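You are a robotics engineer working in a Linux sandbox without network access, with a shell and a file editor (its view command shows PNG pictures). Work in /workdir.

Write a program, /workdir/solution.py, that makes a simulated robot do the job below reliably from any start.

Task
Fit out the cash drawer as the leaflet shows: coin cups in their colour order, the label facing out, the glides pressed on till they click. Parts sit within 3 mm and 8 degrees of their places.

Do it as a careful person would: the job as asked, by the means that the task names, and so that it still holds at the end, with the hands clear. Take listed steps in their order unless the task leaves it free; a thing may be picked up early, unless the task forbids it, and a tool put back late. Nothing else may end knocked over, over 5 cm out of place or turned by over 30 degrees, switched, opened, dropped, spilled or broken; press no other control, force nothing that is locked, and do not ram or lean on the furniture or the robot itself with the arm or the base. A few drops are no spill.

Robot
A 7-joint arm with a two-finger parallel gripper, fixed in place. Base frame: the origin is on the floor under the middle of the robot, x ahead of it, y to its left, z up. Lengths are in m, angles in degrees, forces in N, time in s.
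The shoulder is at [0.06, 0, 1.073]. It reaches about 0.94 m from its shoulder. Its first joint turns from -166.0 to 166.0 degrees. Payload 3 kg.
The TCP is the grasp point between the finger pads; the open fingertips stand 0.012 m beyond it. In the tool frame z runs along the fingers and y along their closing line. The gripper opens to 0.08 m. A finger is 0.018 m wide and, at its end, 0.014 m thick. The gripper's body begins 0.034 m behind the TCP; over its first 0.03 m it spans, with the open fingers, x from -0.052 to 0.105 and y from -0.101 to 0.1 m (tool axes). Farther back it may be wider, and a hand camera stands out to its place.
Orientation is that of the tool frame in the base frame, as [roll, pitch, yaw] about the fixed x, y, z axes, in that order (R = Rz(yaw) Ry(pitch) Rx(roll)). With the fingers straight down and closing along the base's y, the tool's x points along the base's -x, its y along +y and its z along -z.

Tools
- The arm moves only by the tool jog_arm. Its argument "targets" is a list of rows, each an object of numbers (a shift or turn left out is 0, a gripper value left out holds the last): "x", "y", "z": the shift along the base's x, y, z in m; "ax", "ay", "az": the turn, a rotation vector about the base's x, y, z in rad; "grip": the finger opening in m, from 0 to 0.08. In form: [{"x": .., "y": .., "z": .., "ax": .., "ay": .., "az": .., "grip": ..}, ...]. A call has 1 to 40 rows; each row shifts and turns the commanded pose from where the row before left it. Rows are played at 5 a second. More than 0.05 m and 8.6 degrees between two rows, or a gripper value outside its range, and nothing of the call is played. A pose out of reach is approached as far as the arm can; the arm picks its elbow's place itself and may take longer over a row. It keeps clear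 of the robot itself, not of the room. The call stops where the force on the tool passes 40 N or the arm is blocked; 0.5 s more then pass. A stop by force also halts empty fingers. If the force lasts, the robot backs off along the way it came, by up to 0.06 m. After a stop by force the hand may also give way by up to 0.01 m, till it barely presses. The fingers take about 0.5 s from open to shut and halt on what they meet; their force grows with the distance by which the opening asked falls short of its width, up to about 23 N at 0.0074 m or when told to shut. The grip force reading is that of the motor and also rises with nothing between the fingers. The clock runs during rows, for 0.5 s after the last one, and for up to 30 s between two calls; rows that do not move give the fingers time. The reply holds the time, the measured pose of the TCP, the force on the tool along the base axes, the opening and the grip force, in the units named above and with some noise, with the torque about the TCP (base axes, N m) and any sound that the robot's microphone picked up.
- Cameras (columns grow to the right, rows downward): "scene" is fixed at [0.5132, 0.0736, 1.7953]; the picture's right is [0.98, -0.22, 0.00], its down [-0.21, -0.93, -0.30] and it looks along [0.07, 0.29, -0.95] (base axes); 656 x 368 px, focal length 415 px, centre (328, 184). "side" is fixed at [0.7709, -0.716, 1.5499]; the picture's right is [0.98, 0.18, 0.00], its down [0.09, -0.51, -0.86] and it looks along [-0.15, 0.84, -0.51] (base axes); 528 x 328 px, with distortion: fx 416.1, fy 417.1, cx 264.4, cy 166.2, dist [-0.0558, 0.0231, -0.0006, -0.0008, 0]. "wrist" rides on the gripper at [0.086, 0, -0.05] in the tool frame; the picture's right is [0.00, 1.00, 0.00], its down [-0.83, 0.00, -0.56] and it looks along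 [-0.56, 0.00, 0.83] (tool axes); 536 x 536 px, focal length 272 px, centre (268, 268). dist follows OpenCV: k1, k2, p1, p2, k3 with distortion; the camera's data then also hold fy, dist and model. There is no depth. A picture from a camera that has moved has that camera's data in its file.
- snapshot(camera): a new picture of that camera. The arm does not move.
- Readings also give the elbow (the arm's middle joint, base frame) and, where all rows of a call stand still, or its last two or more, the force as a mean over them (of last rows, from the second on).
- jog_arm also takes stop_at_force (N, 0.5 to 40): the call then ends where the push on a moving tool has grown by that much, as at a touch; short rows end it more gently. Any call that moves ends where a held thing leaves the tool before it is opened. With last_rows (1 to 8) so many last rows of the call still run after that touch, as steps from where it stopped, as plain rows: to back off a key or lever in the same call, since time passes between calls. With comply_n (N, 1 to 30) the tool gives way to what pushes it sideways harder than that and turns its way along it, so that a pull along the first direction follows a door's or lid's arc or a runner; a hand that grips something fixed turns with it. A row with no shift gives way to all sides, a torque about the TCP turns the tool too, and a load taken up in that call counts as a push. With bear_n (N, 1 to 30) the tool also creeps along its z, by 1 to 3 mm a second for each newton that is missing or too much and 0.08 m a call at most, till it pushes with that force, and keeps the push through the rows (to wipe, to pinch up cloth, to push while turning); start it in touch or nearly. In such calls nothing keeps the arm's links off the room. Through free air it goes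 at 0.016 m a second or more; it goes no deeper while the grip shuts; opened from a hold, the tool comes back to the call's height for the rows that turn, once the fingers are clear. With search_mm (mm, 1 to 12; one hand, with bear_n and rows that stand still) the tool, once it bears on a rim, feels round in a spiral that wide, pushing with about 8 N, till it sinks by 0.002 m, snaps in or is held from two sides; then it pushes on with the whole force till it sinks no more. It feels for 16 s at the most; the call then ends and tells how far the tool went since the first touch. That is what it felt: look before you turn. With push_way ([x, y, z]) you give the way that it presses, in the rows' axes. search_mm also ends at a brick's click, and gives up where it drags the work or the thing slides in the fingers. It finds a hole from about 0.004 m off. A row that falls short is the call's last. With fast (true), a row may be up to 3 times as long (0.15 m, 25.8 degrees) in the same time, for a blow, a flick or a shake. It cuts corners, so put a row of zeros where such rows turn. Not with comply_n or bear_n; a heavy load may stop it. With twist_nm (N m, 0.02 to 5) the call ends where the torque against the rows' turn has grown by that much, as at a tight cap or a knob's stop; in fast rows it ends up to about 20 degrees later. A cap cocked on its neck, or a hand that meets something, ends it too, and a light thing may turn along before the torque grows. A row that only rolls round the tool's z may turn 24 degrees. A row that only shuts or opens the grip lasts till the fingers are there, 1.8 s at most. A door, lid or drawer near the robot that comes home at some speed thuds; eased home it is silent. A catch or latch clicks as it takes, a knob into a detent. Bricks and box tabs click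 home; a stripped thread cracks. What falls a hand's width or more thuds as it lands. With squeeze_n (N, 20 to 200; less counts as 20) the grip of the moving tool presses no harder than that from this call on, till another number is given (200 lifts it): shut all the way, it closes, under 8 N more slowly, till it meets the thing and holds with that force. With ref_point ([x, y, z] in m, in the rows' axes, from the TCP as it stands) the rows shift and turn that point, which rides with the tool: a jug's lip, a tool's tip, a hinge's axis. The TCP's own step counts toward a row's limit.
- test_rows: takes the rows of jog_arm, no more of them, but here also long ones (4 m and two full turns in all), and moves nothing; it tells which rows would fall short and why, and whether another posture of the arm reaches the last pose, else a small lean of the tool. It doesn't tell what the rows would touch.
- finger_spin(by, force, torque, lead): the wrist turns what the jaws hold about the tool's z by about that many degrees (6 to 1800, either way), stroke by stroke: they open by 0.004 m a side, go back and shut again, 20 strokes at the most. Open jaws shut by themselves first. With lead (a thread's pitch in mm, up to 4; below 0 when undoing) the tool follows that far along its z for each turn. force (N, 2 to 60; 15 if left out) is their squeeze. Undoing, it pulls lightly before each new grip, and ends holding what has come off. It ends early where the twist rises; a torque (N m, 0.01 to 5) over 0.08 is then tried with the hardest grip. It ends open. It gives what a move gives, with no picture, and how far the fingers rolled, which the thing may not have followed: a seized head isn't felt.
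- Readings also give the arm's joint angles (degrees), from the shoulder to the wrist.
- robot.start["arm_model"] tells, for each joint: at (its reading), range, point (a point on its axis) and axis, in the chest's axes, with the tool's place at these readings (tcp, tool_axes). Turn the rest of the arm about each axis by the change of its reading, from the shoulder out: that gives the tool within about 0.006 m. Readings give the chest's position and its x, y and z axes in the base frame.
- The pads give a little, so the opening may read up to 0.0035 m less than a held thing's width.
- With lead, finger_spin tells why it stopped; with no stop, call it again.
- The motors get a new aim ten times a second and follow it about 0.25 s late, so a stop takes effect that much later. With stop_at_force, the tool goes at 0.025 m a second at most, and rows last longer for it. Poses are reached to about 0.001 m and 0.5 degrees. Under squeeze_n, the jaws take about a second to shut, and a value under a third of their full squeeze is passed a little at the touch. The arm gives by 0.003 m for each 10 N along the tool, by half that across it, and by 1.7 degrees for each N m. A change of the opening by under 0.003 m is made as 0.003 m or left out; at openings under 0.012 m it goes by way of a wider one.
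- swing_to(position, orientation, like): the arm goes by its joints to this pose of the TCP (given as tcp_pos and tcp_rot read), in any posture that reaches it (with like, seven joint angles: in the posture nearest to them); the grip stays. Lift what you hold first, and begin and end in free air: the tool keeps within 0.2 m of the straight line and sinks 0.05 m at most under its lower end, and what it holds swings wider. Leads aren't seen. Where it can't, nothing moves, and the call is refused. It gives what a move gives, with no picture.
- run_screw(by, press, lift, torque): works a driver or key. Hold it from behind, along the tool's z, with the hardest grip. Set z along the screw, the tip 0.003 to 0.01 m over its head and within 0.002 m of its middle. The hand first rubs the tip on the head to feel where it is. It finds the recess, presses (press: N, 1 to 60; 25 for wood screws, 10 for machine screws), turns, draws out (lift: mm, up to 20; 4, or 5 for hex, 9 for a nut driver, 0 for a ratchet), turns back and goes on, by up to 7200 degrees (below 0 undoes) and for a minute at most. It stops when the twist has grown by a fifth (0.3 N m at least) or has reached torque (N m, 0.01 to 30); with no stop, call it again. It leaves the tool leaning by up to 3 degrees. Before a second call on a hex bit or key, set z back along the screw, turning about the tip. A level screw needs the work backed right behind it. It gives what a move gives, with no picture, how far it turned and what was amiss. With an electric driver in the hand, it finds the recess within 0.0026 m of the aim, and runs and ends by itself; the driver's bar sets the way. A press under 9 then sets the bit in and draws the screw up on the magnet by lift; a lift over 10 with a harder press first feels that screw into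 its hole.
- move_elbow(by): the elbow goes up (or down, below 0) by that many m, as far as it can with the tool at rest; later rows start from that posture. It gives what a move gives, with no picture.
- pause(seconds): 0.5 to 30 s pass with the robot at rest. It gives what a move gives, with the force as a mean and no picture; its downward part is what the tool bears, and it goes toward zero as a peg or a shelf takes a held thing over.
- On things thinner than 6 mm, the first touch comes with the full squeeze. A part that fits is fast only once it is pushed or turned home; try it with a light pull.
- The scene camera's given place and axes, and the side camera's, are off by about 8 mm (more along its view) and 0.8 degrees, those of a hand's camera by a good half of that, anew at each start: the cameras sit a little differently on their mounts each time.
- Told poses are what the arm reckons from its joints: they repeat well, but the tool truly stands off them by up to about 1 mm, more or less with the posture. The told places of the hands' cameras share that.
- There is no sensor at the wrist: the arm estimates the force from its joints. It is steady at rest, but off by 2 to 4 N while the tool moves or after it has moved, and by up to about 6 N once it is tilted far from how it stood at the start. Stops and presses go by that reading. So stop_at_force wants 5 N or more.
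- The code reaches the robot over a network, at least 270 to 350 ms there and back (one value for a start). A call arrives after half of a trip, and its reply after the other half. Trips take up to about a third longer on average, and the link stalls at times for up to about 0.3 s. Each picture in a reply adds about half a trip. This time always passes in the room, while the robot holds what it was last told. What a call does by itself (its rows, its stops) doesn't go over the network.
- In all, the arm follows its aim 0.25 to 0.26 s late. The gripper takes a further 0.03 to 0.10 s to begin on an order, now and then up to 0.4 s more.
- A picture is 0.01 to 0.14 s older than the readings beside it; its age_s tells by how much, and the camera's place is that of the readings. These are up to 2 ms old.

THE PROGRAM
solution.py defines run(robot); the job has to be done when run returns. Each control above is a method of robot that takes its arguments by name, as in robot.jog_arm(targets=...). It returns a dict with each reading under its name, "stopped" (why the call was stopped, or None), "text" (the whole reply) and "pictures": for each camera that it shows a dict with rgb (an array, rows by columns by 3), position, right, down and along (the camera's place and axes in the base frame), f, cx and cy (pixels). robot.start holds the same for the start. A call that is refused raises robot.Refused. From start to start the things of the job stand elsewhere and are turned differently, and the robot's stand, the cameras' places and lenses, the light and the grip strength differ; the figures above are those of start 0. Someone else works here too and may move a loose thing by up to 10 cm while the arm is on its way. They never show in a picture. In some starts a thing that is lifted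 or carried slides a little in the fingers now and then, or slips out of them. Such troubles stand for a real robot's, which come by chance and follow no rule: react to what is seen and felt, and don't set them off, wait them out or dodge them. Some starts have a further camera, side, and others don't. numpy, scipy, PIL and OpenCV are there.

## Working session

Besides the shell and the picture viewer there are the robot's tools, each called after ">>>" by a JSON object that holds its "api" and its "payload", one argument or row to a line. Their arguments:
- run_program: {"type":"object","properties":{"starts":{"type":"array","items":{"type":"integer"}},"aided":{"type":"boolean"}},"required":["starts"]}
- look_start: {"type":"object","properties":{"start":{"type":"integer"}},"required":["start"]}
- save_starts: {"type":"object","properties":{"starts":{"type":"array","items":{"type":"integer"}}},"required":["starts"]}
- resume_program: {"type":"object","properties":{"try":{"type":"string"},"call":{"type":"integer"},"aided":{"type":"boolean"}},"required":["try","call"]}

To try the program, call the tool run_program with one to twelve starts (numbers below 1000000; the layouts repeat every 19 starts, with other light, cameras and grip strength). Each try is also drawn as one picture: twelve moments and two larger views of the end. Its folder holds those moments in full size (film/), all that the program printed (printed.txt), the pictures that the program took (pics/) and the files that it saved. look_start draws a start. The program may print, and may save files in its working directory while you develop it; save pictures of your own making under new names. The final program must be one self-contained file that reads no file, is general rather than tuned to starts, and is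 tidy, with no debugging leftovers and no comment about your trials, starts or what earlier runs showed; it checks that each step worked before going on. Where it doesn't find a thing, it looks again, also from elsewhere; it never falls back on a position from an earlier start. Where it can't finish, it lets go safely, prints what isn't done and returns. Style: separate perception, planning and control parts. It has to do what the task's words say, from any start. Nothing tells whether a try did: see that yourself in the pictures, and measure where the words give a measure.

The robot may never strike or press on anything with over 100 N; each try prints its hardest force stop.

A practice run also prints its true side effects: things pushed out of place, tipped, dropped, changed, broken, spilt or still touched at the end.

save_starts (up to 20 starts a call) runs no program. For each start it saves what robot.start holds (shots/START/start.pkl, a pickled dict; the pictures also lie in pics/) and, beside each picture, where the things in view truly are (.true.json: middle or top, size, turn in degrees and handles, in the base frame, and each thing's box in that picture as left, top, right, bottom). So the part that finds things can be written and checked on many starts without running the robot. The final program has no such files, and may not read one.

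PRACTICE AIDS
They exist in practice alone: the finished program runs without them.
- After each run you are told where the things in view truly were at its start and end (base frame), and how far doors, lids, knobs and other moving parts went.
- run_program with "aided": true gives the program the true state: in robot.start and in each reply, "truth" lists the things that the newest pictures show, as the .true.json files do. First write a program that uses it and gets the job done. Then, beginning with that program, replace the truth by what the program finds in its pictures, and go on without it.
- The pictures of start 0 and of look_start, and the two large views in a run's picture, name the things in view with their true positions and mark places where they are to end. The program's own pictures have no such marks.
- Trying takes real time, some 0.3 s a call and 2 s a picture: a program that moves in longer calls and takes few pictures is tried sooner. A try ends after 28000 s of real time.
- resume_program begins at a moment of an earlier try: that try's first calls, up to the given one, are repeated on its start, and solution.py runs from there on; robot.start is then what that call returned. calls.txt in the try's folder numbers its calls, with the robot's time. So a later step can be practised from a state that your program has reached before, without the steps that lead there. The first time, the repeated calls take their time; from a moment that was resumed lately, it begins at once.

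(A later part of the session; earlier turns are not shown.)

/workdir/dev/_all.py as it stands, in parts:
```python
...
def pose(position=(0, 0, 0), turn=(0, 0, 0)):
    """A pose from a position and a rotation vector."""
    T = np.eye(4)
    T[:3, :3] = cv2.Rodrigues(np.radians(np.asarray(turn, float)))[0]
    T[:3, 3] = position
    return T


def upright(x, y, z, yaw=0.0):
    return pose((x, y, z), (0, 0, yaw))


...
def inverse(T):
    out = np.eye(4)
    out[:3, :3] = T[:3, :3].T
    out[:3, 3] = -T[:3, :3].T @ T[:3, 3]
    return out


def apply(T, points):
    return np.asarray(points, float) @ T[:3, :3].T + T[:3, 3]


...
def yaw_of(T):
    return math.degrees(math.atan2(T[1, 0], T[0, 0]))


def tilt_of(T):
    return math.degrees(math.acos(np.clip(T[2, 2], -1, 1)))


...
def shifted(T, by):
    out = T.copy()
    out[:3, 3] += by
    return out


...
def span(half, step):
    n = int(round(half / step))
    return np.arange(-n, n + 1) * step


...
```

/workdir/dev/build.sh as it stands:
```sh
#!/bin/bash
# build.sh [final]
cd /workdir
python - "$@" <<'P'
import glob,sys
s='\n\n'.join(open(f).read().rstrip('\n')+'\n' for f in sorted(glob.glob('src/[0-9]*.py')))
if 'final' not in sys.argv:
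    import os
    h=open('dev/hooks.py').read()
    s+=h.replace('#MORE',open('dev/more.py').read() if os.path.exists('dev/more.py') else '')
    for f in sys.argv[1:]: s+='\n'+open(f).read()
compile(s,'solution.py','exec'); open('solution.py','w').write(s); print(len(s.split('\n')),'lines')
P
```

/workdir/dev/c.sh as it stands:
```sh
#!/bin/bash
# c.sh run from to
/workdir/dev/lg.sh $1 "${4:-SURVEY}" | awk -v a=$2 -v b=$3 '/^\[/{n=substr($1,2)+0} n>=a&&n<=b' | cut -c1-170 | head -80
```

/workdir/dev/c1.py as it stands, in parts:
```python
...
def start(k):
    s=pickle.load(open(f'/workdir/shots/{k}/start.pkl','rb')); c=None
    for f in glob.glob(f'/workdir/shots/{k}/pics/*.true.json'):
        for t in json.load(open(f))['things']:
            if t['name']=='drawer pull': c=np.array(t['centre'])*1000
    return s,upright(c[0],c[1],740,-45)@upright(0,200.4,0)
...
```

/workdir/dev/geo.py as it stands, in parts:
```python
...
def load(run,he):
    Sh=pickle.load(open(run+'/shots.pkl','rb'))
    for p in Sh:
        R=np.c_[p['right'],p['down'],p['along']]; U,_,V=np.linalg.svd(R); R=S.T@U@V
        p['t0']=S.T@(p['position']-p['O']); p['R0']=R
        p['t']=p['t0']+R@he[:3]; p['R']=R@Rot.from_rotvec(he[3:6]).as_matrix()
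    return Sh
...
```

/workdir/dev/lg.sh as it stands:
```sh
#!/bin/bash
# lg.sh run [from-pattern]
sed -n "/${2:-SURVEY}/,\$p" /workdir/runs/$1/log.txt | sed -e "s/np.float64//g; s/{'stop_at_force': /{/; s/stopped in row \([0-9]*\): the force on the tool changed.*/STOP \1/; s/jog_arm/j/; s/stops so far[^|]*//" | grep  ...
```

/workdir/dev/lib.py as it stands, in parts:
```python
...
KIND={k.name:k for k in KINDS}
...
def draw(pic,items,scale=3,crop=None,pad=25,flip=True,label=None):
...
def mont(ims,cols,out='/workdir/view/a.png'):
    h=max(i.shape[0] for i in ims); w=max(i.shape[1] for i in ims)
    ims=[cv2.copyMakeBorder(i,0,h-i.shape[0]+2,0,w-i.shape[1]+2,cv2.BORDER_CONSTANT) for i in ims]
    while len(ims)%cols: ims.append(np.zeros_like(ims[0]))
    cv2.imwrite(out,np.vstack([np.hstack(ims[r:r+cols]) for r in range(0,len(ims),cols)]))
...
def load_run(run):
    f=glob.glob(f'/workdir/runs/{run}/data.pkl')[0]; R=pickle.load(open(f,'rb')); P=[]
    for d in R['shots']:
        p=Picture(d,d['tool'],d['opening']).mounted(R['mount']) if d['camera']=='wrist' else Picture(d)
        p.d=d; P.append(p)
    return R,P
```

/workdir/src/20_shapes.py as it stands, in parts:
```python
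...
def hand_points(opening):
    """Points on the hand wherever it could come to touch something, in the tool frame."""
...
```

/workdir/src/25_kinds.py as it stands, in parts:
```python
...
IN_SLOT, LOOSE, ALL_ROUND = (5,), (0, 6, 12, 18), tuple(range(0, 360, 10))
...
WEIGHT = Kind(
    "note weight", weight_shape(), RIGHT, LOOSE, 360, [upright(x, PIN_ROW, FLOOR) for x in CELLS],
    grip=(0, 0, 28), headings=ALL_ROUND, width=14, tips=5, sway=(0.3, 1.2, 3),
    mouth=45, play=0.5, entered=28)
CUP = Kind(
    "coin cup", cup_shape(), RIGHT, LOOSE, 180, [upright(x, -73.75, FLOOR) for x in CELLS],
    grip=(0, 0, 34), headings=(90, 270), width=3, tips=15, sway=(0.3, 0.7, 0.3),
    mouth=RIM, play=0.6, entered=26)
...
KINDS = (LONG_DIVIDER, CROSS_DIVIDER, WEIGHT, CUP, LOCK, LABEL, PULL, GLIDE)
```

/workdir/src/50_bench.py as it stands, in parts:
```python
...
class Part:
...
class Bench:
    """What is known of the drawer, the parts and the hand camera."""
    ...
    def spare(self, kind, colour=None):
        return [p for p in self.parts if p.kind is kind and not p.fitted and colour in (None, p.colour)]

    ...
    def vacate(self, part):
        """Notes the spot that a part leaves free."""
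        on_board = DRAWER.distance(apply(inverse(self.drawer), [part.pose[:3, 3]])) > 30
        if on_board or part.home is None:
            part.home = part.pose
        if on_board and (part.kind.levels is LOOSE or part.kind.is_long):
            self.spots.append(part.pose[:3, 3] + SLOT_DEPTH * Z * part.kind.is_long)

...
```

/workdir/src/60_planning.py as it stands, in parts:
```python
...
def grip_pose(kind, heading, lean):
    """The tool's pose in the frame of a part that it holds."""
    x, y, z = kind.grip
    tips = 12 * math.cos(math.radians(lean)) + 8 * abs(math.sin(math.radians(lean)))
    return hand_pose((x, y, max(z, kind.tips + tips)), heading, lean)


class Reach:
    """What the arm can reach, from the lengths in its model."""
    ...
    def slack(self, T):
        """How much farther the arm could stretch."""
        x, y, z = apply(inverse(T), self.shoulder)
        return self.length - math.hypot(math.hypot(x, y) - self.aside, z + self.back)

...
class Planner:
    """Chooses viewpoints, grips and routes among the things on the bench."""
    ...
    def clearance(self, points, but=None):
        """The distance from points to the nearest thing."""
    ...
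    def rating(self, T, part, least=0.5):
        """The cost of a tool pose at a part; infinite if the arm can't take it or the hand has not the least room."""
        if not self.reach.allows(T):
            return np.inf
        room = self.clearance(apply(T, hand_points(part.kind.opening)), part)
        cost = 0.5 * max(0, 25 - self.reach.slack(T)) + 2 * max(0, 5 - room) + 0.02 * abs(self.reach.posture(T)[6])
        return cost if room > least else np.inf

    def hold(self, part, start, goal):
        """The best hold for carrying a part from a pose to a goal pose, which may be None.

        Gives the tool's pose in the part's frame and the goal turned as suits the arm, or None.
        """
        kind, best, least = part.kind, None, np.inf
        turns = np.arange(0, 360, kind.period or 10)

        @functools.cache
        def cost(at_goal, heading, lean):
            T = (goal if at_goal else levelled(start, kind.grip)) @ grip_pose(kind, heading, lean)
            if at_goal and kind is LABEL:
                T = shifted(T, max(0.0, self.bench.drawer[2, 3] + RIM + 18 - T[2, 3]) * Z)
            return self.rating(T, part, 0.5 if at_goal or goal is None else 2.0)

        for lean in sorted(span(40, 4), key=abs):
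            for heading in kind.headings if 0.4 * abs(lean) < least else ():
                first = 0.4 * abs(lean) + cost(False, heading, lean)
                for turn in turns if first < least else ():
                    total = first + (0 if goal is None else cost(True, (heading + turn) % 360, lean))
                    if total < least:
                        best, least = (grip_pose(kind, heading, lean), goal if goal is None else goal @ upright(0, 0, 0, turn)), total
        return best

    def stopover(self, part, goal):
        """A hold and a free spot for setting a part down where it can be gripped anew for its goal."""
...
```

```bash
cd /workdir/dev && cat > f3.py <<'E'
from lib import *
import json
R,P=load_run('017_start11'); D0=R['drawer']
def bench(n):
    S=pickle.load(open(f'/workdir/shots/{n}/start.pkl','rb')); seen={}
    for f in glob.glob(f'/workdir/shots/{n}/**/*.true.json',recursive=True):
        j=json.load(open(f)); L=j if isinstance(j,list) else sum([v for v in j.values() if isinstance(v,list)],[])
        for t in L:
            if isinstance(t,dict) and 'centre' in t: seen[(t['name'],tuple(t['centre']))]=t
    b=Bench(P[0]); L=list(seen.values())
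    ref=[t for t in L if t['name']=='long divider'][0]
    b.drawer=upright(*(1000*np.array(ref['centre'])-upright(0,0,0,-45)[:3,:3]@(-331.5,-53.7,27.6)),-45)
    for t in L:
        k=[k for k in KINDS if k.name in t['name']]
        if not k: continue
        k=k[0]; c=k.corners; mid=(c.min(0)+c.max(0))/2
        yaw=[v for a,v in t.items() if 'turn' in a or 'yaw' in a][0]
        T=upright(*(1000*np.array(t['centre'])),yaw)@pose(-mid); loc=inverse(b.drawer)@T
        T=shifted(T,(min(k.levels,key=lambda l:abs(l-loc[2,3]))-loc[2,3])*Z)
        b.parts.append(Part(k,T,t['name'].split()[0] if k is CUP else None))
    return b,Reach(S)
if __name__=='__main__':
  for n in range(19):
    b,reach=bench(n); pl=Planner(reach,b); out=[]
    for k in KINDS:
        for i,place in enumerate(k.places):
            sp=b.spare(k,('yellow','red','green','blue')[i] if k is CUP else None)
            if not sp: continue
            p=min(sp,key=lambda p:np.linalg.norm(p.pose[:3,3]-reach.shoulder)); g=b.drawer@place; s=''
            h=pl.hold(p,p.pose,g)
            if not h:
                try: gr,T=pl.stopover(p,g); b.vacate(p); p.pose=T; h=pl.hold(p,p.pose,g); s='S%d>'%round(180-tilt_of(gr))
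                except Setback: s='FAIL'
            if h:
                r=[pl.clearance(apply(T@h[0],hand_points(k.opening)),p) for T in (p.pose,h[1])]
                if s or min(r)<4 or 180-tilt_of(h[0])>10: out.append(f'{k.name.split()[-1]}{i}:{s}{round(180-tilt_of(h[0]))}/{min(r[0],9):.0f}/{min(r[1],9):.1f}')
                b.vacate(p); p.pose=h[1]
            else: out.append(k.name+s); p.pose=g
            p.fitted=True
    print(n,len(b.parts),' '.join(out),flush=True)
E
time python f3.py
```

```text
0 16 weight0:8/9/0.7 weight1:8/9/2.5 weight2:S20>12/9/2.3 weight3:S36>8/9/0.7 cup2:12/9/7.0 lock0:0/9/2.5 label0:0/9/-10.7 glide0:8/9/1.8
1 16 weight0:0/9/2.1 weight1:0/9/2.5 weight2:0/9/2.5 weight3:0/9/2.1 lock0:0/9/2.5 label0:0/9/-10.7 glide0:0/9/1.4
2 16 weight0:0/9/2.1 weight1:0/9/2.5 weight2:0/9/2.5 weight3:S40>4/9/1.3 cup2:12/9/7.0 lock0:0/9/2.5 label0:0/9/-10.7 glide0:0/9/1.4
3 16 weight0:0/9/2.1 weight1:0/9/2.5 weight2:0/9/2.5 weight3:0/9/2.1 lock0:0/9/2.5 label0:0/9/-10.7 glide0:0/9/1.4
4 16 weight0:0/9/2.1 weight1:0/9/2.5 weight2:0/9/2.5 weight3:0/9/2.1 lock0:0/9/2.5 label0:0/9/-10.7 glide0:0/9/1.4
5 16 weight0:0/9/2.1 weight1:0/9/2.5 weight2:0/9/2.5 weight3:0/9/2.1 lock0:0/9/2.5 label0:0/9/-10.7 glide0:0/9/1.4
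6 16 weight0:8/9/0.7 weight1:8/9/2.5 weight2:8/9/2.5 weight3:S12>8/9/0.7 cup2:12/9/7.0 lock0:0/9/2.5 label0:0/9/-10.7 glide0:8/9/1.8
7 16 weight0:0/9/2.1 weight1:0/9/2.5 weight2:0/9/2.5 weight3:0/9/2.1 lock0:0/9/2.5 label0:0/9/-10.7 glide0:0/9/1.4
8 16 weight0:0/9/2.1 weight1:0/9/2.5 weight2:0/9/2.5 weight3:S0>8/6/0.7 lock0:0/9/2.5 label0:0/9/-10.7 glide0:0/9/1.4
9 16 weight0:0/9/2.1 weight1:0/9/2.5 weight2:0/9/2.5 weight3:S28>0/3/2.1 lock0:0/9/2.5 label0:0/9/-10.7 glide0:0/9/1.4
10 16 weight0:0/9/2.1 weight1:0/9/2.5 weight2:0/9/2.5 weight3:0/9/2.1 lock0:0/9/2.5 label0:0/9/-10.7 glide0:0/9/1.4
11 16 weight0:0/9/2.1 weight1:0/9/2.5 weight2:0/9/2.5 weight3:0/9/2.1 lock0:0/9/2.5 label0:0/9/-10.7 glide0:0/9/1.4
12 16 weight0:S0>0/9/2.1 weight1:0/9/2.5 weight2:0/9/2.5 weight3:0/9/2.1 lock0:0/9/2.5 label0:0/9/-10.7 glide0:0/9/1.4
13 16 weight0:0/3/2.1 weight1:0/9/2.5 weight2:0/9/2.5 weight3:0/9/2.1 lock0:0/9/2.5 label0:0/9/-10.7 glide0:0/9/1.4
14 16 divider0:0/3/9.0 weight0:0/9/2.1 weight1:0/9/2.5 weight2:0/9/2.5 weight3:0/9/2.1 lock0:0/9/2.5 label0:0/9/-10.7 glide0:0/9/1.4
15 16 weight0:8/9/0.7 weight1:8/9/2.5 weight2:S20>8/6/0.7 note weightFAIL cup2:20/6/6.0 lock0:0/9/2.5 label0:0/9/-10.7 glide0:8/9/1.8
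16 16 weight0:S0>0/9/2.1 weight1:0/9/2.5 weight2:0/9/2.5 weight3:0/9/2.1 lock0:0/9/2.5 label0:0/9/-10.7 glide0:0/9/1.4
17 16 weight0:0/9/2.1 weight1:0/9/2.5 weight2:0/9/2.5 weight3:0/9/2.1 lock0:0/9/2.5 label0:0/9/-10.7 glide0:0/9/1.4
18 16 weight0:0/9/2.1 weight1:0/9/2.5 weight2:0/9/2.5 weight3:0/9/2.1 lock0:0/9/2.5 label0:0/9/-10.7 glide0:0/9/1.4
real	2m21.746s
user	2m21.615s
sys	0m0.288s
```

```bash
cd /workdir && sed -i 's/grip=(0, 0, 28), headings=ALL_ROUND/grip=(0, 0, 31), headings=ALL_ROUND/' src/25_kinds.py && cd dev && sed -i 's/for n in range(19):/for n in [int(a) for a in sys.argv[1:]] or range(19):/' f3.py && python f3.py 0 2 6 8 9 12 15 16; cat > f4.py <<'E'
from f3 import *
for n in (0,2,15,6):
    b,reach=bench(n); pl=Planner(reach,b); print(n,b.drawer[:3,3])
    for p in b.spare(WEIGHT):
        L=inverse(b.drawer)@p.pose; best=max((reach.slack(p.pose@grip_pose(WEIGHT,h,l)),h,l) for h in range(0,360,10) for l in span(40,4))
        h=pl.hold(p,p.pose,None)
        print('  ',L[:3,3],round(yaw_of(L)),'r',np.linalg.norm(p.pose[:2,3]-reach.shoulder[:2]).round(),np.round(best),h and (round(yaw_of(h[0])+180),round(180-tilt_of(h[0])),round(reach.slack(p.pose@h[0]))))
E
python f4.py
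```

```text
0 16 weight0:8/9/2.5 weight1:8/9/2.5 weight2:20/3/2.5 weight3:S36>16/9/1.3 cup2:12/9/7.0 lock0:0/9/2.5 label0:0/9/-10.7 glide0:8/9/1.8
2 16 weight0:0/9/2.8 weight1:0/9/3.0 weight2:0/9/3.0 weight3:S40>4/3/2.5 cup2:12/9/7.0 lock0:0/9/2.5 label0:0/9/-10.7 glide0:0/9/1.4
6 16 weight0:8/9/2.5 weight1:8/9/2.5 weight2:8/9/2.5 weight3:S12>8/9/2.5 cup2:12/9/7.0 lock0:0/9/2.5 label0:0/9/-10.7 glide0:8/9/1.8
8 16 weight0:0/9/2.8 weight1:0/9/3.0 weight2:0/9/3.0 weight3:S0>4/8/0.7 lock0:0/9/2.5 label0:0/9/-10.7 glide0:0/9/1.4
9 16 weight0:0/9/2.8 weight1:0/9/3.0 weight2:0/9/3.0 weight3:S28>0/3/2.8 lock0:0/9/2.5 label0:0/9/-10.7 glide0:0/9/1.4
12 16 weight0:S0>0/9/2.8 weight1:0/9/3.0 weight2:0/9/3.0 weight3:4/9/2.5 lock0:0/9/2.5 label0:0/9/-10.7 glide0:0/9/1.4
15 16 weight0:8/9/2.5 weight1:8/9/2.5 weight2:S20>8/9/0.8 weight3:S32>12/9/2.4 cup2:20/6/6.0 lock0:0/9/2.5 label0:0/9/-10.7 glide0:8/9/1.8
16 16 weight0:S0>0/9/2.8 weight1:0/9/3.0 weight2:0/9/3.0 weight3:0/9/2.8 lock0:0/9/2.5 label0:0/9/-10.7 glide0:0/9/1.4
0 [614.38 458.57 739.4 ]
   [ 302.53 -123.14   12.  ] 76 r 699.0 [186. 340.  40.] (340, 0, 102)
   [321.31 -75.52  12.  ] 91 r 750.0 [139. 330.  40.] (330, 0, 53)
   [383.92 -19.26  12.  ] -88 r 830.0 [ 62. 150.  40.] (150, 20, 30)
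   [357.8   38.13  12.  ] -121 r 866.0 [ 28. 180.  40.] (360, 36, 24)
2 [614.38 388.57 739.4 ]
   [ 297.66 -211.58   12.  ] 112 r 616.0 [263. 300.  40.] (300, 0, 185)
   [ 365.51 -104.71   12.  ] -102 r 741.0 [147. 330. -40.] (150, 0, 61)
   [295.17 -40.48  12.  ] 88 r 750.0 [138. 330.  40.] (310, 0, 52)
   [355.83  82.38  12.  ] -38 r 886.0 [  8. 100.  40.] (270, 36, 4)
15 [649.38 423.57 739.4 ]
   [ 301.84 -171.64   12.  ] 98 r 687.0 [197. 130. -40.] (310, 0, 115)
   [302.92 -94.71  12.  ] 90 r 750.0 [138. 330.  40.] (330, 0, 52)
   [377.72 -48.73  12.  ] -145 r 831.0 [ 61. 200.  40.] (200, 20, 30)
   [303.63  51.66  12.  ] 90 r 875.0 [ 18. 150. -40.] (350, 32, 6)
6 [578.38 494.57 739.4 ]
   [ 302.4  -166.91   12.  ] 96 r 635.0 [245. 320.  40.] (320, 0, 166)
   [ 300.85 -102.1    12.  ] 87 r 692.0 [193. 340.  40.] (320, 0, 110)
   [295.19 -15.83  12.  ] 87 r 767.0 [123. 340.  40.] (320, 0, 35)
   [301.98  30.    12.  ] 105 r 812.0 [ 80. 140. -40.] (320, 12, 29)
```

```bash
cd /workdir && python - <<'E'
def sub(f,a,b):
    s=open(f).read(); assert a in s,(f,a); open(f,'w').write(s.replace(a,b))
p='src/60_planning.py'
sub(p,'''        room = self.clearance(apply(T, hand_points(part.kind.opening)), part)
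''','''        hand = hand_points(part.kind.opening)
        over_boards = apply(T, hand[hand[:, 2] < -30])[:, 2].min() - self.bench.drawer[2, 3] - max(LOOSE)
        room = min(self.clearance(apply(T, hand), part), over_boards)
''')
sub(p,"for lean in sorted(span(40, 4), key=abs):","for lean in sorted(span(48, 4), key=abs):")
E
dev/build.sh; cd dev; python f3.py 0 2 15
```

```text
1677 lines
0 16 weight0:8/9/2.5 weight1:8/9/2.5 weight2:20/3/2.5 weight3:S32>12/9/2.4 cup2:12/9/7.0 lock0:0/9/2.5 label0:0/9/-10.7 glide0:8/9/1.8
2 16 weight0:0/9/2.8 weight1:0/9/3.0 weight2:0/9/3.0 weight3:S36>4/9/2.5 cup2:12/9/7.0 lock0:0/9/2.5 label0:0/9/-10.7 glide0:0/9/1.4
15 16 weight0:8/9/2.5 weight1:8/9/2.5 weight2:S20>8/9/0.8 weight3:S32>12/9/2.4 cup2:20/6/6.0 lock0:0/9/2.5 label0:0/9/-10.7 glide0:8/9/1.8
```

>>> {"api": "run_program", "payload": {
  "starts": [7,8,9,12,13,15],
  "aided": true
}}

```text
start 7: the program ran to its end; ended at 232 s after 95 calls; force stops 0; side effects: none; picture: runs/019_start7/film.png
truly, at the start (base frame, m): long divider middle [0.235, 0.549, 0.767], turned 45.0 degrees; cross divider middle [0.319, 0.463, 0.767], turned 45.0 degrees; cross divider middle [0.291, 0.491, 0.767], turned 45.0 degrees; cross divider middle [0.262, 0.52, 0.767], turned 45.0 degrees; yellow coin cup middle [0.645, 0.182, 0.775], turned 55.0 degrees; note weight middle [0.626, -0.003, 0.77], turned 43.0 degrees; red coin cup middle [0.568, 0.072, 0.775], turned -42.0 degrees; note weight middle [0.67, 0.041, 0.77], turned -140.0 degrees; green coin cup middle [0.713, 0.221, 0.775], turned -45.0 degrees; note weight middle [0.708, 0.122, 0.77], turned 56.0 degrees; blue coin cup middle [0.61, 0.117, 0.775], turned -45.0 degrees; note weight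 middle [0.783, 0.15, 0.77], turned 45.0 degrees; drawer lock middle [0.446, 0.135, 0.767], turned -45.0 degrees; drawer pull middle [0.366, 0.21, 0.759], turned -45.0 degrees; cash label middle [0.292, 0.292, 0.764], turned -45.0 degrees; drawer glide middle [0.166, 0.527, 0.764], turned 26.0 degrees
truly, at the end (base frame, m): long divider middle [0.235, 0.549, 0.767], turned 45.0 degrees; cross divider middle [0.319, 0.463, 0.767], turned 45.0 degrees; cross divider middle [0.291, 0.491, 0.767], turned 45.0 degrees; cross divider middle [0.262, 0.52, 0.767], turned 45.0 degrees; yellow coin cup middle [0.645, 0.182, 0.775], turned 55.0 degrees; note weight middle [0.626, -0.003, 0.77], turned 43.0 degrees; red coin cup middle [0.568, 0.072, 0.775], turned -42.0 degrees; note weight middle [0.67, 0.041, 0.77], turned -140.0 degrees; green coin cup middle [0.713, 0.221, 0.775], turned -45.0 degrees; note weight middle [0.708, 0.122, 0.77], turned 56.0 degrees; blue coin cup middle [0.61, 0.117, 0.775], turned -45.0 degrees; note weight middle [0.783, 0.15, 0.77], turned 45.0 degrees; drawer lock middle [0.446, 0.135, 0.767], turned -45.0 degrees; drawer pull middle [0.366, 0.21, 0.759], turned -45.0 degrees; cash label middle [0.292, 0.292, 0.764], turned -45.0 degrees; drawer glide middle [0.166, 0.527, 0.764], turned 26.0 degrees
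Stopped: the long divider can't be gripped where it is.
Not fitted: 1 long divider, 3 cross dividers, 4 note weights, 4 coin cups, 1 lock, 1 label, 1 pull, 4 glides.

start 8: the program ran to its end; ended at 1039 s after 509 calls; force stops 0; side effects: none; picture: runs/019_start8/film.png
truly, at the start (base frame, m): long divider middle [0.235, 0.62, 0.767], turned 45.0 degrees; cross divider middle [0.319, 0.534, 0.767], turned 45.0 degrees; cross divider middle [0.291, 0.562, 0.767], turned 45.0 degrees; cross divider middle [0.262, 0.59, 0.767], turned 45.0 degrees; yellow coin cup middle [0.664, 0.25, 0.775], turned -40.0 degrees; note weight middle [0.629, 0.074, 0.77], turned 23.0 degrees; red coin cup middle [0.558, 0.136, 0.775], turned -45.0 degrees; note weight middle [0.674, 0.121, 0.77], turned 40.0 degrees; green coin cup middle [0.713, 0.291, 0.775], turned -45.0 degrees; note weight middle [0.709, 0.158, 0.77], turned 42.0 degrees; blue coin cup middle [0.611, 0.197, 0.775], turned -61.0 degrees; note weight middle [0.757, 0.226, 0.77], turned 152.0 degrees; drawer lock middle [0.446, 0.205, 0.767], turned -45.0 degrees; drawer pull middle [0.366, 0.28, 0.759], turned -45.0 degrees; cash label middle [0.292, 0.363, 0.764], turned -45.0 degrees; drawer glide middle [0.153, 0.605, 0.764], turned 21.0 degrees
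truly, at the end (base frame, m): long divider middle [0.475, 0.39, 0.768], turned -45.0 degrees; cross divider middle [0.457, 0.474, 0.768], turned 45.0 degrees; cross divider middle [0.508, 0.424, 0.768], turned 45.0 degrees; cross divider middle [0.559, 0.373, 0.768], turned 45.0 degrees; yellow coin cup middle [0.378, 0.448, 0.769], turned -45.0 degrees; note weight middle [0.467, 0.536, 0.764], turned -45.0 degrees; red coin cup middle [0.43, 0.396, 0.769], turned -45.0 degrees; note weight middle [0.519, 0.485, 0.764], turned -45.0 degrees; green coin cup middle [0.481, 0.345, 0.769], turned -45.0 degrees; note weight middle [0.57, 0.434, 0.764], turned -45.0 degrees; blue coin cup middle [0.532, 0.295, 0.769], turned -45.0 degrees; note weight middle [0.62, 0.383, 0.764], turned -44.0 degrees; drawer lock middle [0.491, 0.28, 0.785], turned -45.0 degrees; drawer pull middle [0.407, 0.322, 0.772], turned -45.0 degrees; cash label middle [0.355, 0.4, 0.778], turned -45.0 degrees; drawer glide middle [0.674, 0.37, 0.799], turned -32.0 degrees
The drawer is fitted out.

start 9: the program ran to its end; ended at 972 s after 487 calls; force stops 0; side effects: none; picture: runs/019_start9/film.png
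truly, at the start (base frame, m): long divider middle [0.306, 0.62, 0.767], turned 45.0 degrees; cross divider middle [0.39, 0.534, 0.767], turned 45.0 degrees; cross divider middle [0.361, 0.562, 0.767], turned 45.0 degrees; cross divider middle [0.333, 0.59, 0.767], turned 45.0 degrees; yellow coin cup middle [0.732, 0.24, 0.775], turned -45.0 degrees; note weight middle [0.663, 0.082, 0.77], turned -35.0 degrees; red coin cup middle [0.613, 0.144, 0.775], turned 38.0 degrees; note weight middle [0.754, 0.13, 0.77], turned 35.0 degrees; green coin cup middle [0.771, 0.292, 0.775], turned -42.0 degrees; note weight middle [0.804, 0.179, 0.77], turned 46.0 degrees; blue coin cup middle [0.68, 0.188, 0.775], turned -45.0 degrees; note weight middle [0.847, 0.227, 0.77], turned -105.0 degrees; drawer lock middle [0.516, 0.205, 0.767], turned -45.0 degrees; drawer pull middle [0.437, 0.28, 0.759], turned -45.0 degrees; cash label middle [0.363, 0.363, 0.764], turned -45.0 degrees; drawer glide middle [0.31, 0.675, 0.764], turned -82.0 degrees
truly, at the end (base frame, m): long divider middle [0.545, 0.39, 0.768], turned -45.0 degrees; cross divider middle [0.527, 0.474, 0.768], turned 45.0 degrees; cross divider middle [0.578, 0.423, 0.768], turned 45.0 degrees; cross divider middle [0.629, 0.372, 0.768], turned 45.0 degrees; yellow coin cup middle [0.45, 0.447, 0.769], turned -45.0 degrees; note weight middle [0.538, 0.536, 0.764], turned -45.0 degrees; red coin cup middle [0.502, 0.396, 0.769], turned 135.0 degrees; note weight middle [0.589, 0.485, 0.764], turned -45.0 degrees; green coin cup middle [0.551, 0.346, 0.769], turned -45.0 degrees; note weight middle [0.64, 0.434, 0.764], turned -45.0 degrees; blue coin cup middle [0.603, 0.295, 0.769], turned -45.0 degrees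; note weight middle [0.691, 0.383, 0.764], turned -45.0 degrees; drawer lock middle [0.562, 0.279, 0.785], turned -45.0 degrees; drawer pull middle [0.478, 0.322, 0.772], turned -45.0 degrees; cash label middle [0.426, 0.401, 0.778], turned -45.0 degrees; drawer glide middle [0.414, 0.478, 0.799], turned -92.0 degrees
The drawer is fitted out.

start 12: the program ran to its end; ended at 1032 s after 508 calls; force stops 0; side effects: none; picture: runs/019_start12/film.png
truly, at the start (base frame, m): long divider middle [0.271, 0.655, 0.767], turned 45.0 degrees; cross divider middle [0.354, 0.569, 0.767], turned 45.0 degrees; cross divider middle [0.326, 0.598, 0.767], turned 45.0 degrees; cross divider middle [0.298, 0.626, 0.767], turned 45.0 degrees; yellow coin cup middle [0.703, 0.275, 0.775], turned -40.0 degrees; note weight middle [0.668, 0.094, 0.77], turned 134.0 degrees; red coin cup middle [0.611, 0.162, 0.775], turned -30.0 degrees; note weight middle [0.725, 0.166, 0.77], turned 45.0 degrees; green coin cup middle [0.745, 0.325, 0.775], turned -46.0 degrees; note weight middle [0.772, 0.209, 0.77], turned 52.0 degrees; blue coin cup middle [0.652, 0.223, 0.775], turned -51.0 degrees; note weight middle [0.822, 0.264, 0.77], turned 45.0 degrees; drawer lock middle [0.481, 0.241, 0.767], turned -45.0 degrees; drawer pull middle [0.401, 0.316, 0.759], turned -45.0 degrees; cash label middle [0.327, 0.398, 0.764], turned -45.0 degrees; drawer glide middle [0.279, 0.699, 0.764], turned 61.0 degrees
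truly, at the end (base frame, m): long divider middle [0.51, 0.425, 0.768], turned -45.0 degrees; cross divider middle [0.492, 0.51, 0.768], turned 45.0 degrees; cross divider middle [0.543, 0.458, 0.768], turned 45.0 degrees; cross divider middle [0.594, 0.408, 0.768], turned 45.0 degrees; yellow coin cup middle [0.415, 0.483, 0.769], turned -45.0 degrees; note weight middle [0.503, 0.572, 0.764], turned -46.0 degrees; red coin cup middle [0.466, 0.432, 0.769], turned -45.0 degrees; note weight middle [0.554, 0.52, 0.764], turned -45.0 degrees; green coin cup middle [0.517, 0.382, 0.769], turned -45.0 degrees; note weight middle [0.605, 0.47, 0.764], turned -46.0 degrees; blue coin cup middle [0.568, 0.33, 0.769], turned -45.0 degrees; note weight middle [0.656, 0.419, 0.764], turned -46.0 degrees; drawer lock middle [0.526, 0.315, 0.785], turned -45.0 degrees; drawer pull middle [0.443, 0.358, 0.772], turned -45.0 degrees; cash label middle [0.391, 0.436, 0.778], turned -46.0 degrees; drawer glide middle [0.379, 0.514, 0.799], turned 40.0 degrees
The drawer is fitted out.

start 13: the program ran to its end; ended at 933 s after 441 calls; force stops 0; side effects: none; picture: runs/019_start13/film.png
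truly, at the start (base frame, m): long divider middle [0.2, 0.655, 0.767], turned 45.0 degrees; cross divider middle [0.284, 0.569, 0.767], turned 45.0 degrees; cross divider middle [0.255, 0.598, 0.767], turned 45.0 degrees; cross divider middle [0.227, 0.626, 0.767], turned 45.0 degrees; yellow coin cup middle [0.616, 0.282, 0.775], turned -91.0 degrees; note weight middle [0.564, 0.118, 0.77], turned -9.0 degrees; red coin cup middle [0.518, 0.182, 0.775], turned 50.0 degrees; note weight middle [0.64, 0.149, 0.77], turned 40.0 degrees; green coin cup middle [0.677, 0.327, 0.775], turned -45.0 degrees; note weight middle [0.694, 0.222, 0.77], turned 38.0 degrees; blue coin cup middle [0.574, 0.223, 0.775], turned -45.0 degrees; note weight middle [0.757, 0.232, 0.77], turned -135.0 degrees; drawer lock middle [0.41, 0.241, 0.767], turned -45.0 degrees; drawer pull middle [0.331, 0.316, 0.759], turned -45.0 degrees; cash label middle [0.257, 0.398, 0.764], turned -45.0 degrees; drawer glide middle [0.16, 0.491, 0.764], turned 32.0 degrees
truly, at the end (base frame, m): long divider middle [0.438, 0.425, 0.768], turned 135.0 degrees; cross divider middle [0.421, 0.509, 0.768], turned 45.0 degrees; cross divider middle [0.472, 0.458, 0.768], turned 45.0 degrees; cross divider middle [0.522, 0.407, 0.768], turned 45.0 degrees; yellow coin cup middle [0.343, 0.482, 0.769], turned -45.0 degrees; note weight middle [0.433, 0.571, 0.764], turned -45.0 degrees; red coin cup middle [0.394, 0.431, 0.769], turned 134.0 degrees; note weight middle [0.483, 0.52, 0.764], turned -45.0 degrees; green coin cup middle [0.446, 0.381, 0.769], turned -45.0 degrees; note weight middle [0.533, 0.468, 0.764], turned -45.0 degrees; blue coin cup middle [0.495, 0.329, 0.769], turned -46.0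 degrees; note weight middle [0.584, 0.417, 0.764], turned -45.0 degrees; drawer lock middle [0.457, 0.317, 0.802], turned 134.0 degrees; drawer pull middle [0.331, 0.316, 0.759], turned -45.0 degrees; cash label middle [0.257, 0.398, 0.764], turned -45.0 degrees; drawer glide middle [0.16, 0.491, 0.764], turned 32.0 degrees
Stopped: no lock was found.
Not fitted: 1 lock, 1 label, 1 pull, 4 glides.

start 15: the program ran to its end; ended at 1032 s after 454 calls; force stops 0; side effects: none; picture: runs/019_start15/film.png
truly, at the start (base frame, m): long divider middle [0.377, 0.62, 0.767], turned 45.0 degrees; cross divider middle [0.46, 0.534, 0.767], turned 45.0 degrees; cross divider middle [0.432, 0.562, 0.767], turned 45.0 degrees; cross divider middle [0.404, 0.59, 0.767], turned 45.0 degrees; yellow coin cup middle [0.799, 0.244, 0.775], turned -49.0 degrees; note weight middle [0.769, 0.068, 0.77], turned 53.0 degrees; red coin cup middle [0.699, 0.136, 0.775], turned -45.0 degrees; note weight middle [0.821, 0.118, 0.77], turned 45.0 degrees; green coin cup middle [0.854, 0.291, 0.775], turned -45.0 degrees; note weight middle [0.888, 0.156, 0.77], turned 170.0 degrees; blue coin cup middle [0.747, 0.195, 0.775], turned -36.0 degrees; note weight middle [0.925, 0.221, 0.77], turned 45.0 degrees; drawer lock middle [0.587, 0.205, 0.767], turned -45.0 degrees; drawer pull middle [0.507, 0.28, 0.759], turned -45.0 degrees; cash label middle [0.433, 0.363, 0.764], turned -45.0 degrees; drawer glide middle [0.339, 0.481, 0.764], turned -140.0 degrees
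truly, at the end (base frame, m): long divider middle [0.616, 0.39, 0.768], turned -45.0 degrees; cross divider middle [0.598, 0.474, 0.768], turned 45.0 degrees; cross divider middle [0.65, 0.423, 0.768], turned 45.0 degrees; cross divider middle [0.7, 0.373, 0.768], turned 45.0 degrees; yellow coin cup middle [0.521, 0.447, 0.769], turned -45.0 degrees; note weight middle [0.609, 0.536, 0.764], turned -45.0 degrees; red coin cup middle [0.572, 0.396, 0.769], turned -45.0 degrees; note weight middle [0.659, 0.485, 0.764], turned -45.0 degrees; green coin cup middle [0.623, 0.346, 0.769], turned -45.0 degrees; note weight middle [0.711, 0.434, 0.764], turned -45.0 degrees; blue coin cup middle [0.673, 0.295, 0.769], turned -44.0 degrees; note weight middle [0.762, 0.383, 0.764], turned -45.0 degrees; drawer lock middle [0.622, 0.237, 0.75], turned -96.0 degrees; drawer pull middle [0.507, 0.28, 0.759], turned -45.0 degrees; cash label middle [0.433, 0.363, 0.764], turned -45.0 degrees; drawer glide middle [0.339, 0.481, 0.764], turned -140.0 degrees
Stopped: no lock was found.
Not fitted: 1 lock, 1 label, 1 pull, 4 glides.
```

```bash
cd /workdir; python dev/sm.py 019
```

```text
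019_start7 calls 95 t 225 snaps 0 presses 0 [0,0] ed: the long divider can't be gripped where it is. Not fitted: 1 long divider, 3 cross dividers, 4 note weights, 4 coin cups, 1 lock, 1 label, 1 pull, 4 glides.
      41:fetch the long divider can't be gripped where it is
      48:fetch the long divider can't be gripped where it is
      55:fetch the long divider can't be gripped where it is
      68:fetch the long divider can't be gripped where it is
      81:fetch the long divider can't be gripped where it is
      94:fetch the long divider can't be gripped where it is
019_start8 calls 509 t 1014 snaps 4 presses 11 [-0.58,-0.13] The drawer is fitted out.
      212:stopover
      232:SECURE note weight False [-0.25 -0.35  0.5  -0.   -0.   11.91]
019_start9 calls 487 t 948 snaps 4 presses 11 [0.07,0.82] The drawer is fitted out.
      216:stopover
019_start12 calls 508 t 1009 snaps 4 presses 11 [-0.62,0.38] The drawer is fitted out.
      150:stopover
      300:SECURE coin cup False [0. 0. 0. 0. 0. 0.]
019_start13 calls 441 t 928 snaps 0 presses 5 [-0.18,17.25] Stopped: no lock was found. Not fitted: 1 lock, 1 label, 1 pull, 4 glides.
      220:note weight 2 touches
      373:slide lock -2.6  est-true [-0.63 -5.82  0.05] tilt 1
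      377:feel lock
      378:lock 8 touches
      385:SECURE lock False [0. 0. 0. 0. 0. 0.]
      389:sight the lock is not where it was
      397:fetch the lock can't be gripped where it is
019_start15 calls 454 t 1025 snaps 0 presses 4 [0.71,1.0] Stopped: no lock was found. Not fitted: 1 lock, 1 label, 1 pull, 4 glides.
      SURVEY ('yellow', 'red', 'green', 'blue') 18
      146:SLIP note weight  68.51] 
      146:travel the arm was stopped on its way
      146:lower the arm was stopped on its way
      213:stopover
      236:sight the note weight is not where it was
      262:stopover
      390:SLIP lock 133.11] 
      390:travel the arm was stopped on its way
      390:lower the arm was stopped on its way
      410:fetch the lock can't be gripped where it is
```

```bash
cd /workdir; cat > dev/sv.py <<'E'
from lib import *
for run in sys.argv[1:]:
    R=pickle.load(open(f'/workdir/runs/{run}/data.pkl','rb')); D=inverse(R['drawer']); print(run)
    d=[d for d in R['shots'] if d.get('parts')][0]
    print('  '+'; '.join(f"{n} {(D@T)[:3,3].round().astype(int).tolist()} {round(yaw_of(D@T))}" for n,T,f in d['parts']))
E
cd dev; python sv.py 019_start7 019_start13 019_start15; cd ..; grep "REVIEW" runs/019_start7/log.txt | head -2 | cut -c1-700; dev/c.sh 019_start13 338 356 | cut -c1-160; dev/c.sh 019_start15 372 392 | cut -c1-190
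```

```text
019_start7
  cross divider [-292, -54, 5] 90; cross divider [-252, -74, 5] 90; cross divider [-212, -54, 5] 90; note weight [273, -27, 12] 101; note weight [305, 52, 12] 90; note weight [367, -108, 12] -95; note weight [303, -166, 12] 88; coin cup [238, -94, 12] 0; coin cup [238, 52, 12] 0; coin cup [241, -155, 12] 3; coin cup [217, -23, 12] 100; lock [110, -195, 5] 0; label [-110, -195, 5] 0; pull [0, -186, 4] 0; glide [-362, 1, 18] 0; glide [-365, -117, 18] 0; glide [-361, -61, 18] 0; glide [-254, -181, 18] 0
019_start13
  long divider [-333, -53, 5] -90; cross divider [-292, -54, 5] 90; cross divider [-252, -54, 5] 90; cross divider [-212, -54, 5] 90; note weight [394, 42, 12] -90; note weight [304, -97, 12] 85; note weight [291, -6, 12] 83; note weight [287, -149, 12] 36; coin cup [238, -94, 12] 0; coin cup [227, -163, 12] 94; coin cup [226, -23, 12] 134; coin cup [238, 52, 12] 0; lock [110, -195, 5] 180; label [-110, -195, 5] 0; pull [0, -186, 4] 0; glide [-286, -178, 18] 0; glide [-289, 91, 18] 0; glide [-367, -30, 18] 0; glide [-244, -198, 18] 0
019_start15
  long divider [-333, -53, 5] 90; cross divider [-292, -55, 5] 90; cross divider [-252, -55, 5] 90; cross divider [-212, -54, 5] 90; note weight [305, -94, 12] 90; note weight [376, -47, 12] -145; note weight [305, 52, 12] 90; note weight [303, -170, 12] 98; coin cup [232, -20, 12] 176; coin cup [238, -167, 12] 0; coin cup [230, -91, 12] 9; lock [111, -195, 5] 0; label [-110, -195, 5] 0; pull [1, -186, 5] 0; glide [-365, 26, 18] 0; glide [-260, -178, 18] 0; glide [-306, 75, 18] 0; glide [-373, -113, 18] 0
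  REVIEW [('cross divider', [-292.0, -54.0, 5.0]), ('cross divider', [-252.0, -74.0, 5.0]), ('cross divider', [-212.0, -54.0, 5.0]), ('note weight', [273.0, -27.0, 12.0]), ('note weight', [305.0, 52.0, 12.0]), ('note weight', [367.0, -108.0, 12.0]), ('note weight', [303.0, -166.0, 12.0]), ('coin cup', [238.0, -94.0, 12.0]), ('coin cup', [238.0, 52.0, 12.0]), ('coin cup', [241.0, -155.0, 12.0]), ('coin cup', [217.0, -23.0, 12.0]), ('lock', [110.0, -195.0, 5.0]), ('label', [-110.0, -195.0, 5.0]), ('pull', [0.0, -186.0, 4.0]), ('glide', [-362.0, 1.0, 18.0]), ('glide', [-365.0, -117.0, 18.0]), ('glide', [-361.0, -61.0, 18.0]), ('glide', [-254.0, -181.0, 18.0]), ('long divider', [-332.0, -52.0, 5
  REVIEW [('cross divider', [-292.0, -54.0, 5.0]), ('cross divider', [-252.0, -74.0, 5.0]), ('cross divider', [-212.0, -54.0, 5.0]), ('note weight', [273.0, -27.0, 12.0]), ('note weight', [305.0, 52.0, 12.0]), ('note weight', [367.0, -108.0, 12.0]), ('note weight', [303.0, -166.0, 12.0]), ('coin cup', [238.0, -94.0, 12.0]), ('coin cup', [238.0, 52.0, 12.0]), ('coin cup', [241.0, -155.0, 12.0]), ('coin cup', [217.0, -23.0, 12.0]), ('lock', [110.0, -195.0, 5.0]), ('label', [-110.0, -195.0, 5.0]), ('pull', [0.0, -186.0, 4.0]), ('glide', [-362.0, 1.0, 18.0]), ('glide', [-365.0, -117.0, 18.0]), ('glide', [-361.0, -61.0, 18.0]), ('glide', [-254.0, -181.0, 18.0]), ('long divider', [-332.0, -53.0, 5
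[338] j 9  [  90.01 -112.02  109.63] F [-0.4, 0.6, -1.7] op 0.0034 
[339] j 3 {8.0} [  90.44 -111.03  107.53] F [-0.5, 0.2, -1.3] op 0.0034 
[340] j 4 {8.0} [  90.79 -110.82  102.23] F [-0.8, 0.2, -0.2] op 0.0034 
[341] j 25 {8.0} [  90.65 -110.54   85.43] F [-1.4, -0.4, 0.4] op 0.0034 STOP 16
[342] j 9  [  90.16 -111.17  109.23] F [-0.8, -0.1, 0.3] op 0.0034 
[343] j 2 {8.0} [  89.31 -110.47  107.83] F [-1.6, -0.3, -0.1] op 0.0034 
[344] j 5 {8.0} [  89.45 -110.75  102.43] F [-0.7, 0.4, 0.1] op 0.0034 
[345] j 3 {8.0} [  88.39 -111.1   102.53] F [-1.1, -0.3, 0.6] op 0.0034 
[346] j 3 {8.0} [  88.6  -111.03  102.43] F [-0.2, 0.0, -1.1] op 0.0034 
[347] j 3 {8.0} [  89.31 -111.17  102.93] F [-0.6, 0.8, -0.8] op 0.0034 
[348] j 3 {8.0} [  89.31 -111.17  102.03] F [-0.1, 0.6, -0.4] op 0.0034 
[349] j 3 {8.0} [  89.17 -111.17  102.83] F [-0.2, 0.2, -0.5] op 0.0034 
[350] j 25 {8.0} [  89.59 -110.89   88.13] F [0.7, -1.2, 0.4] op 0.0034 STOP 13
[351] j 8  [  88.74 -110.75  109.83] F [-0.9, -0.2, -0.8] op 0.0034 
[352] j 3 {8.0} [  90.09 -110.96  107.33] F [-0.9, -0.7, -0.3] op 0.0034 
[353] j 5 {8.0} [  89.24 -110.82  102.03] F [-0.8, -0.5, -0.4] op 0.0034 
[354] j 3 {8.0} [  89.45 -110.47  102.53] F [-0.3, -0.4, -1.5] op 0.0034 
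[355] j 3 {8.0} [  89.24 -109.83  102.93] F [-0.3, 0.3, -0.3] op 0.0034 
[356] j 3 {8.0} [  90.09 -110.39  102.63] F [-1.7, 0.7, -0.3] op 0.0034 
[372] pic 58 t=839.9 q=[18.9, 39.5, 7.8, 96.0, -6.8, 45.1, -15.7]
  in_hand [-0.24 -0.34  0.21  0.38 -0.03 -0.16] [((0.75), 122)] est-true [-1.63 -0.53 -1.19] tilt 0
  drawer_in [ 0.23 -0.06  0.1 ] [ 0.03 -0.03  0.04] 0.96 368
[373] j 5 {8.0} [108.41 -72.99  94.21] F [0.0, -2.3, 0.8] op 0.0029 
[374] j 5 {8.0} [108.13 -73.27  89.41] F [0.4, -2.2, 0.2] op 0.0029 
[375] j 34 {8.0} [108.2  -72.63  40.61] F [1.0, -0.9, 2.8] op 0.0029 
  INSERTED coin cup [ 0.08  0.65  0.37  0.08 -0.23  0.09]
[376] j 1  [108.2  -72.63  38.51] F [0.5, -0.8, -0.4] op 0.0149 
[377] j 5  [108.55 -73.13  78.71] F [-0.1, -2.4, -0.4] op 0.0149 
[378] j 2  [108.48 -73.48  93.51] F [0.6, -2.0, -0.8] op 0.0149 
[380] pic 59 t=857.8 q=[19.2, 40.7, 7.5, 95.8, -7.5, 44.2, -15.1]
  refit coin cup True [-0.35  1.11 -0.14  0.   -0.    0.23] [((0.96), 124), ((0.96), 124), ((0.52), 56)] est-true [-1.47  0.78 -1.5 ] tilt 0
  drawer_in [ 0.4  -0.05  0.15] [ 0.   -0.04  0.01] 0.94 408
  SECURE coin cup True [-0.35  1.11 -0.14  0.   -0.    0.23]
[381] j 13  [ 110.28 -194.97  103.81] F [0.0, -0.7, -1.0] op 0.0149 
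[383] pic 60 t=863.5 q=[31.3, 24.2, -9.5, 123.5, 7.3, 32.8, 61.6]
  refit lock True [-0.15 -0.06 -0.07 -0.    0.    0.09] [((0.86), 151)] est-true [-0.95  0.31 -1.39] tilt 0
[384] j 6 {8.0} [ 110.14 -194.4    76.11] F [-0.6, -1.2, -0.8] op 0.0149 
[385] j 5 {8.0} [ 110.07 -195.32   65.41] F [0.7, -1.4, -0.5] op 0.0149 
[386] j 5 {8.0} [ 110.21 -194.76   55.01] F [0.7, -1.4, -0.9] op 0.0149 
[387] j 5 {8.0} [ 110.63 -195.18   50.11] F [0.1, -0.7, -1.0] op 0.0149 
[388] j 1  [ 110.56 -195.11   50.11] F [0.2, -0.3, -1.1] op 0.0036 
[389] j 5  [ 110.84 -195.39   69.81] F [0.5, -2.1, -1.4] op 0.0036 
  TAKEN lock None [ 110.67 -194.81    4.93    0.      0.     -0.06] heading 0 lean 0 [-0.1   0.    0.69  0.    0.    0.  ]
[390] j 9  [  99.23 -146.86  133.11] F [1.0, -0.7, 0.1] op 0.0 stopped in row 6: the held thing left the tool; the commanded pose is now the measured one
  SETBACK in travel the arm was stopped on its way
  SETBACK in lower the arm was stopped on its way
[391] j 1  [  99.38 -147.14  133.01] F [0.4, -0.7, -0.2] op 0.0 
[392] j 14  [  -1.44 -219.21  214.81] F [0.2, -1.5, 0.2] op 0.0 
```

```bash
cd /workdir/dev && grep -B3 "SECURE coin cup False" ../runs/019_start12/log.txt | cut -c1-200; cat > p5.py <<'E'
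from lib import *
ims=[]
def W(run):
    R,P=load_run(run); return R,P,[p for p in P if p.tool is not None][2:12]
R,P,w=W('019_start7'); parts=[d for d in R['shots'] if d.get('parts')][0]['parts']
for i in (6,7): ims.append(draw(w[i],[(KIND[n].shape,T) for n,T,f in parts if 'cross' in n],scale=500,pad=40,label=i))
R,P,w=W('019_start15'); parts=[d for d in R['shots'] if d.get('parts')][0]['parts']
for i in (3,4): ims.append(draw(w[i],[(KIND[n].shape,T) for n,T,f in parts if 'cup' in n],scale=500,pad=90,label=i))
R,P,w=W('019_start13'); parts=[d for d in R['shots'] if d.get('parts')][0]['parts']
for i in (0,1,9): ims.append(draw(w[i],[(KIND[n].shape,T) for n,T,f in parts if 'lock' in n],scale=400,pad=20,label=i))
R,P,w=W('019_start12'); p=[p for p in P if p.d['call']<=301][-1]; ims.append(draw(p,[(KIND[n].shape,T) for n,T in p.d['overlay'] if n!='drawer'],scale=400,pad=50))
mont(ims,4)
E
python p5.py
```

```text
[298] jog_arm 2  [ 36.07 -72.37  92.02] F [1.4, 1.4, -0.6] op 0.0151 
[300] pic 44 t=632.1 q=[28.3, 29.4, 11.5, 117.0, -9.9, 34.7, 1.5]
  refit coin cup False [0. 0. 0. 0. 0. 0.] [(np.float64(0.97), 129), (np.float64(0.98), 130), (np.float64(0.36), 47)] est-true [-0.7  -0.88 -1.27] tilt 0
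  SECURE coin cup False [0. 0. 0. 0. 0. 0.]
```

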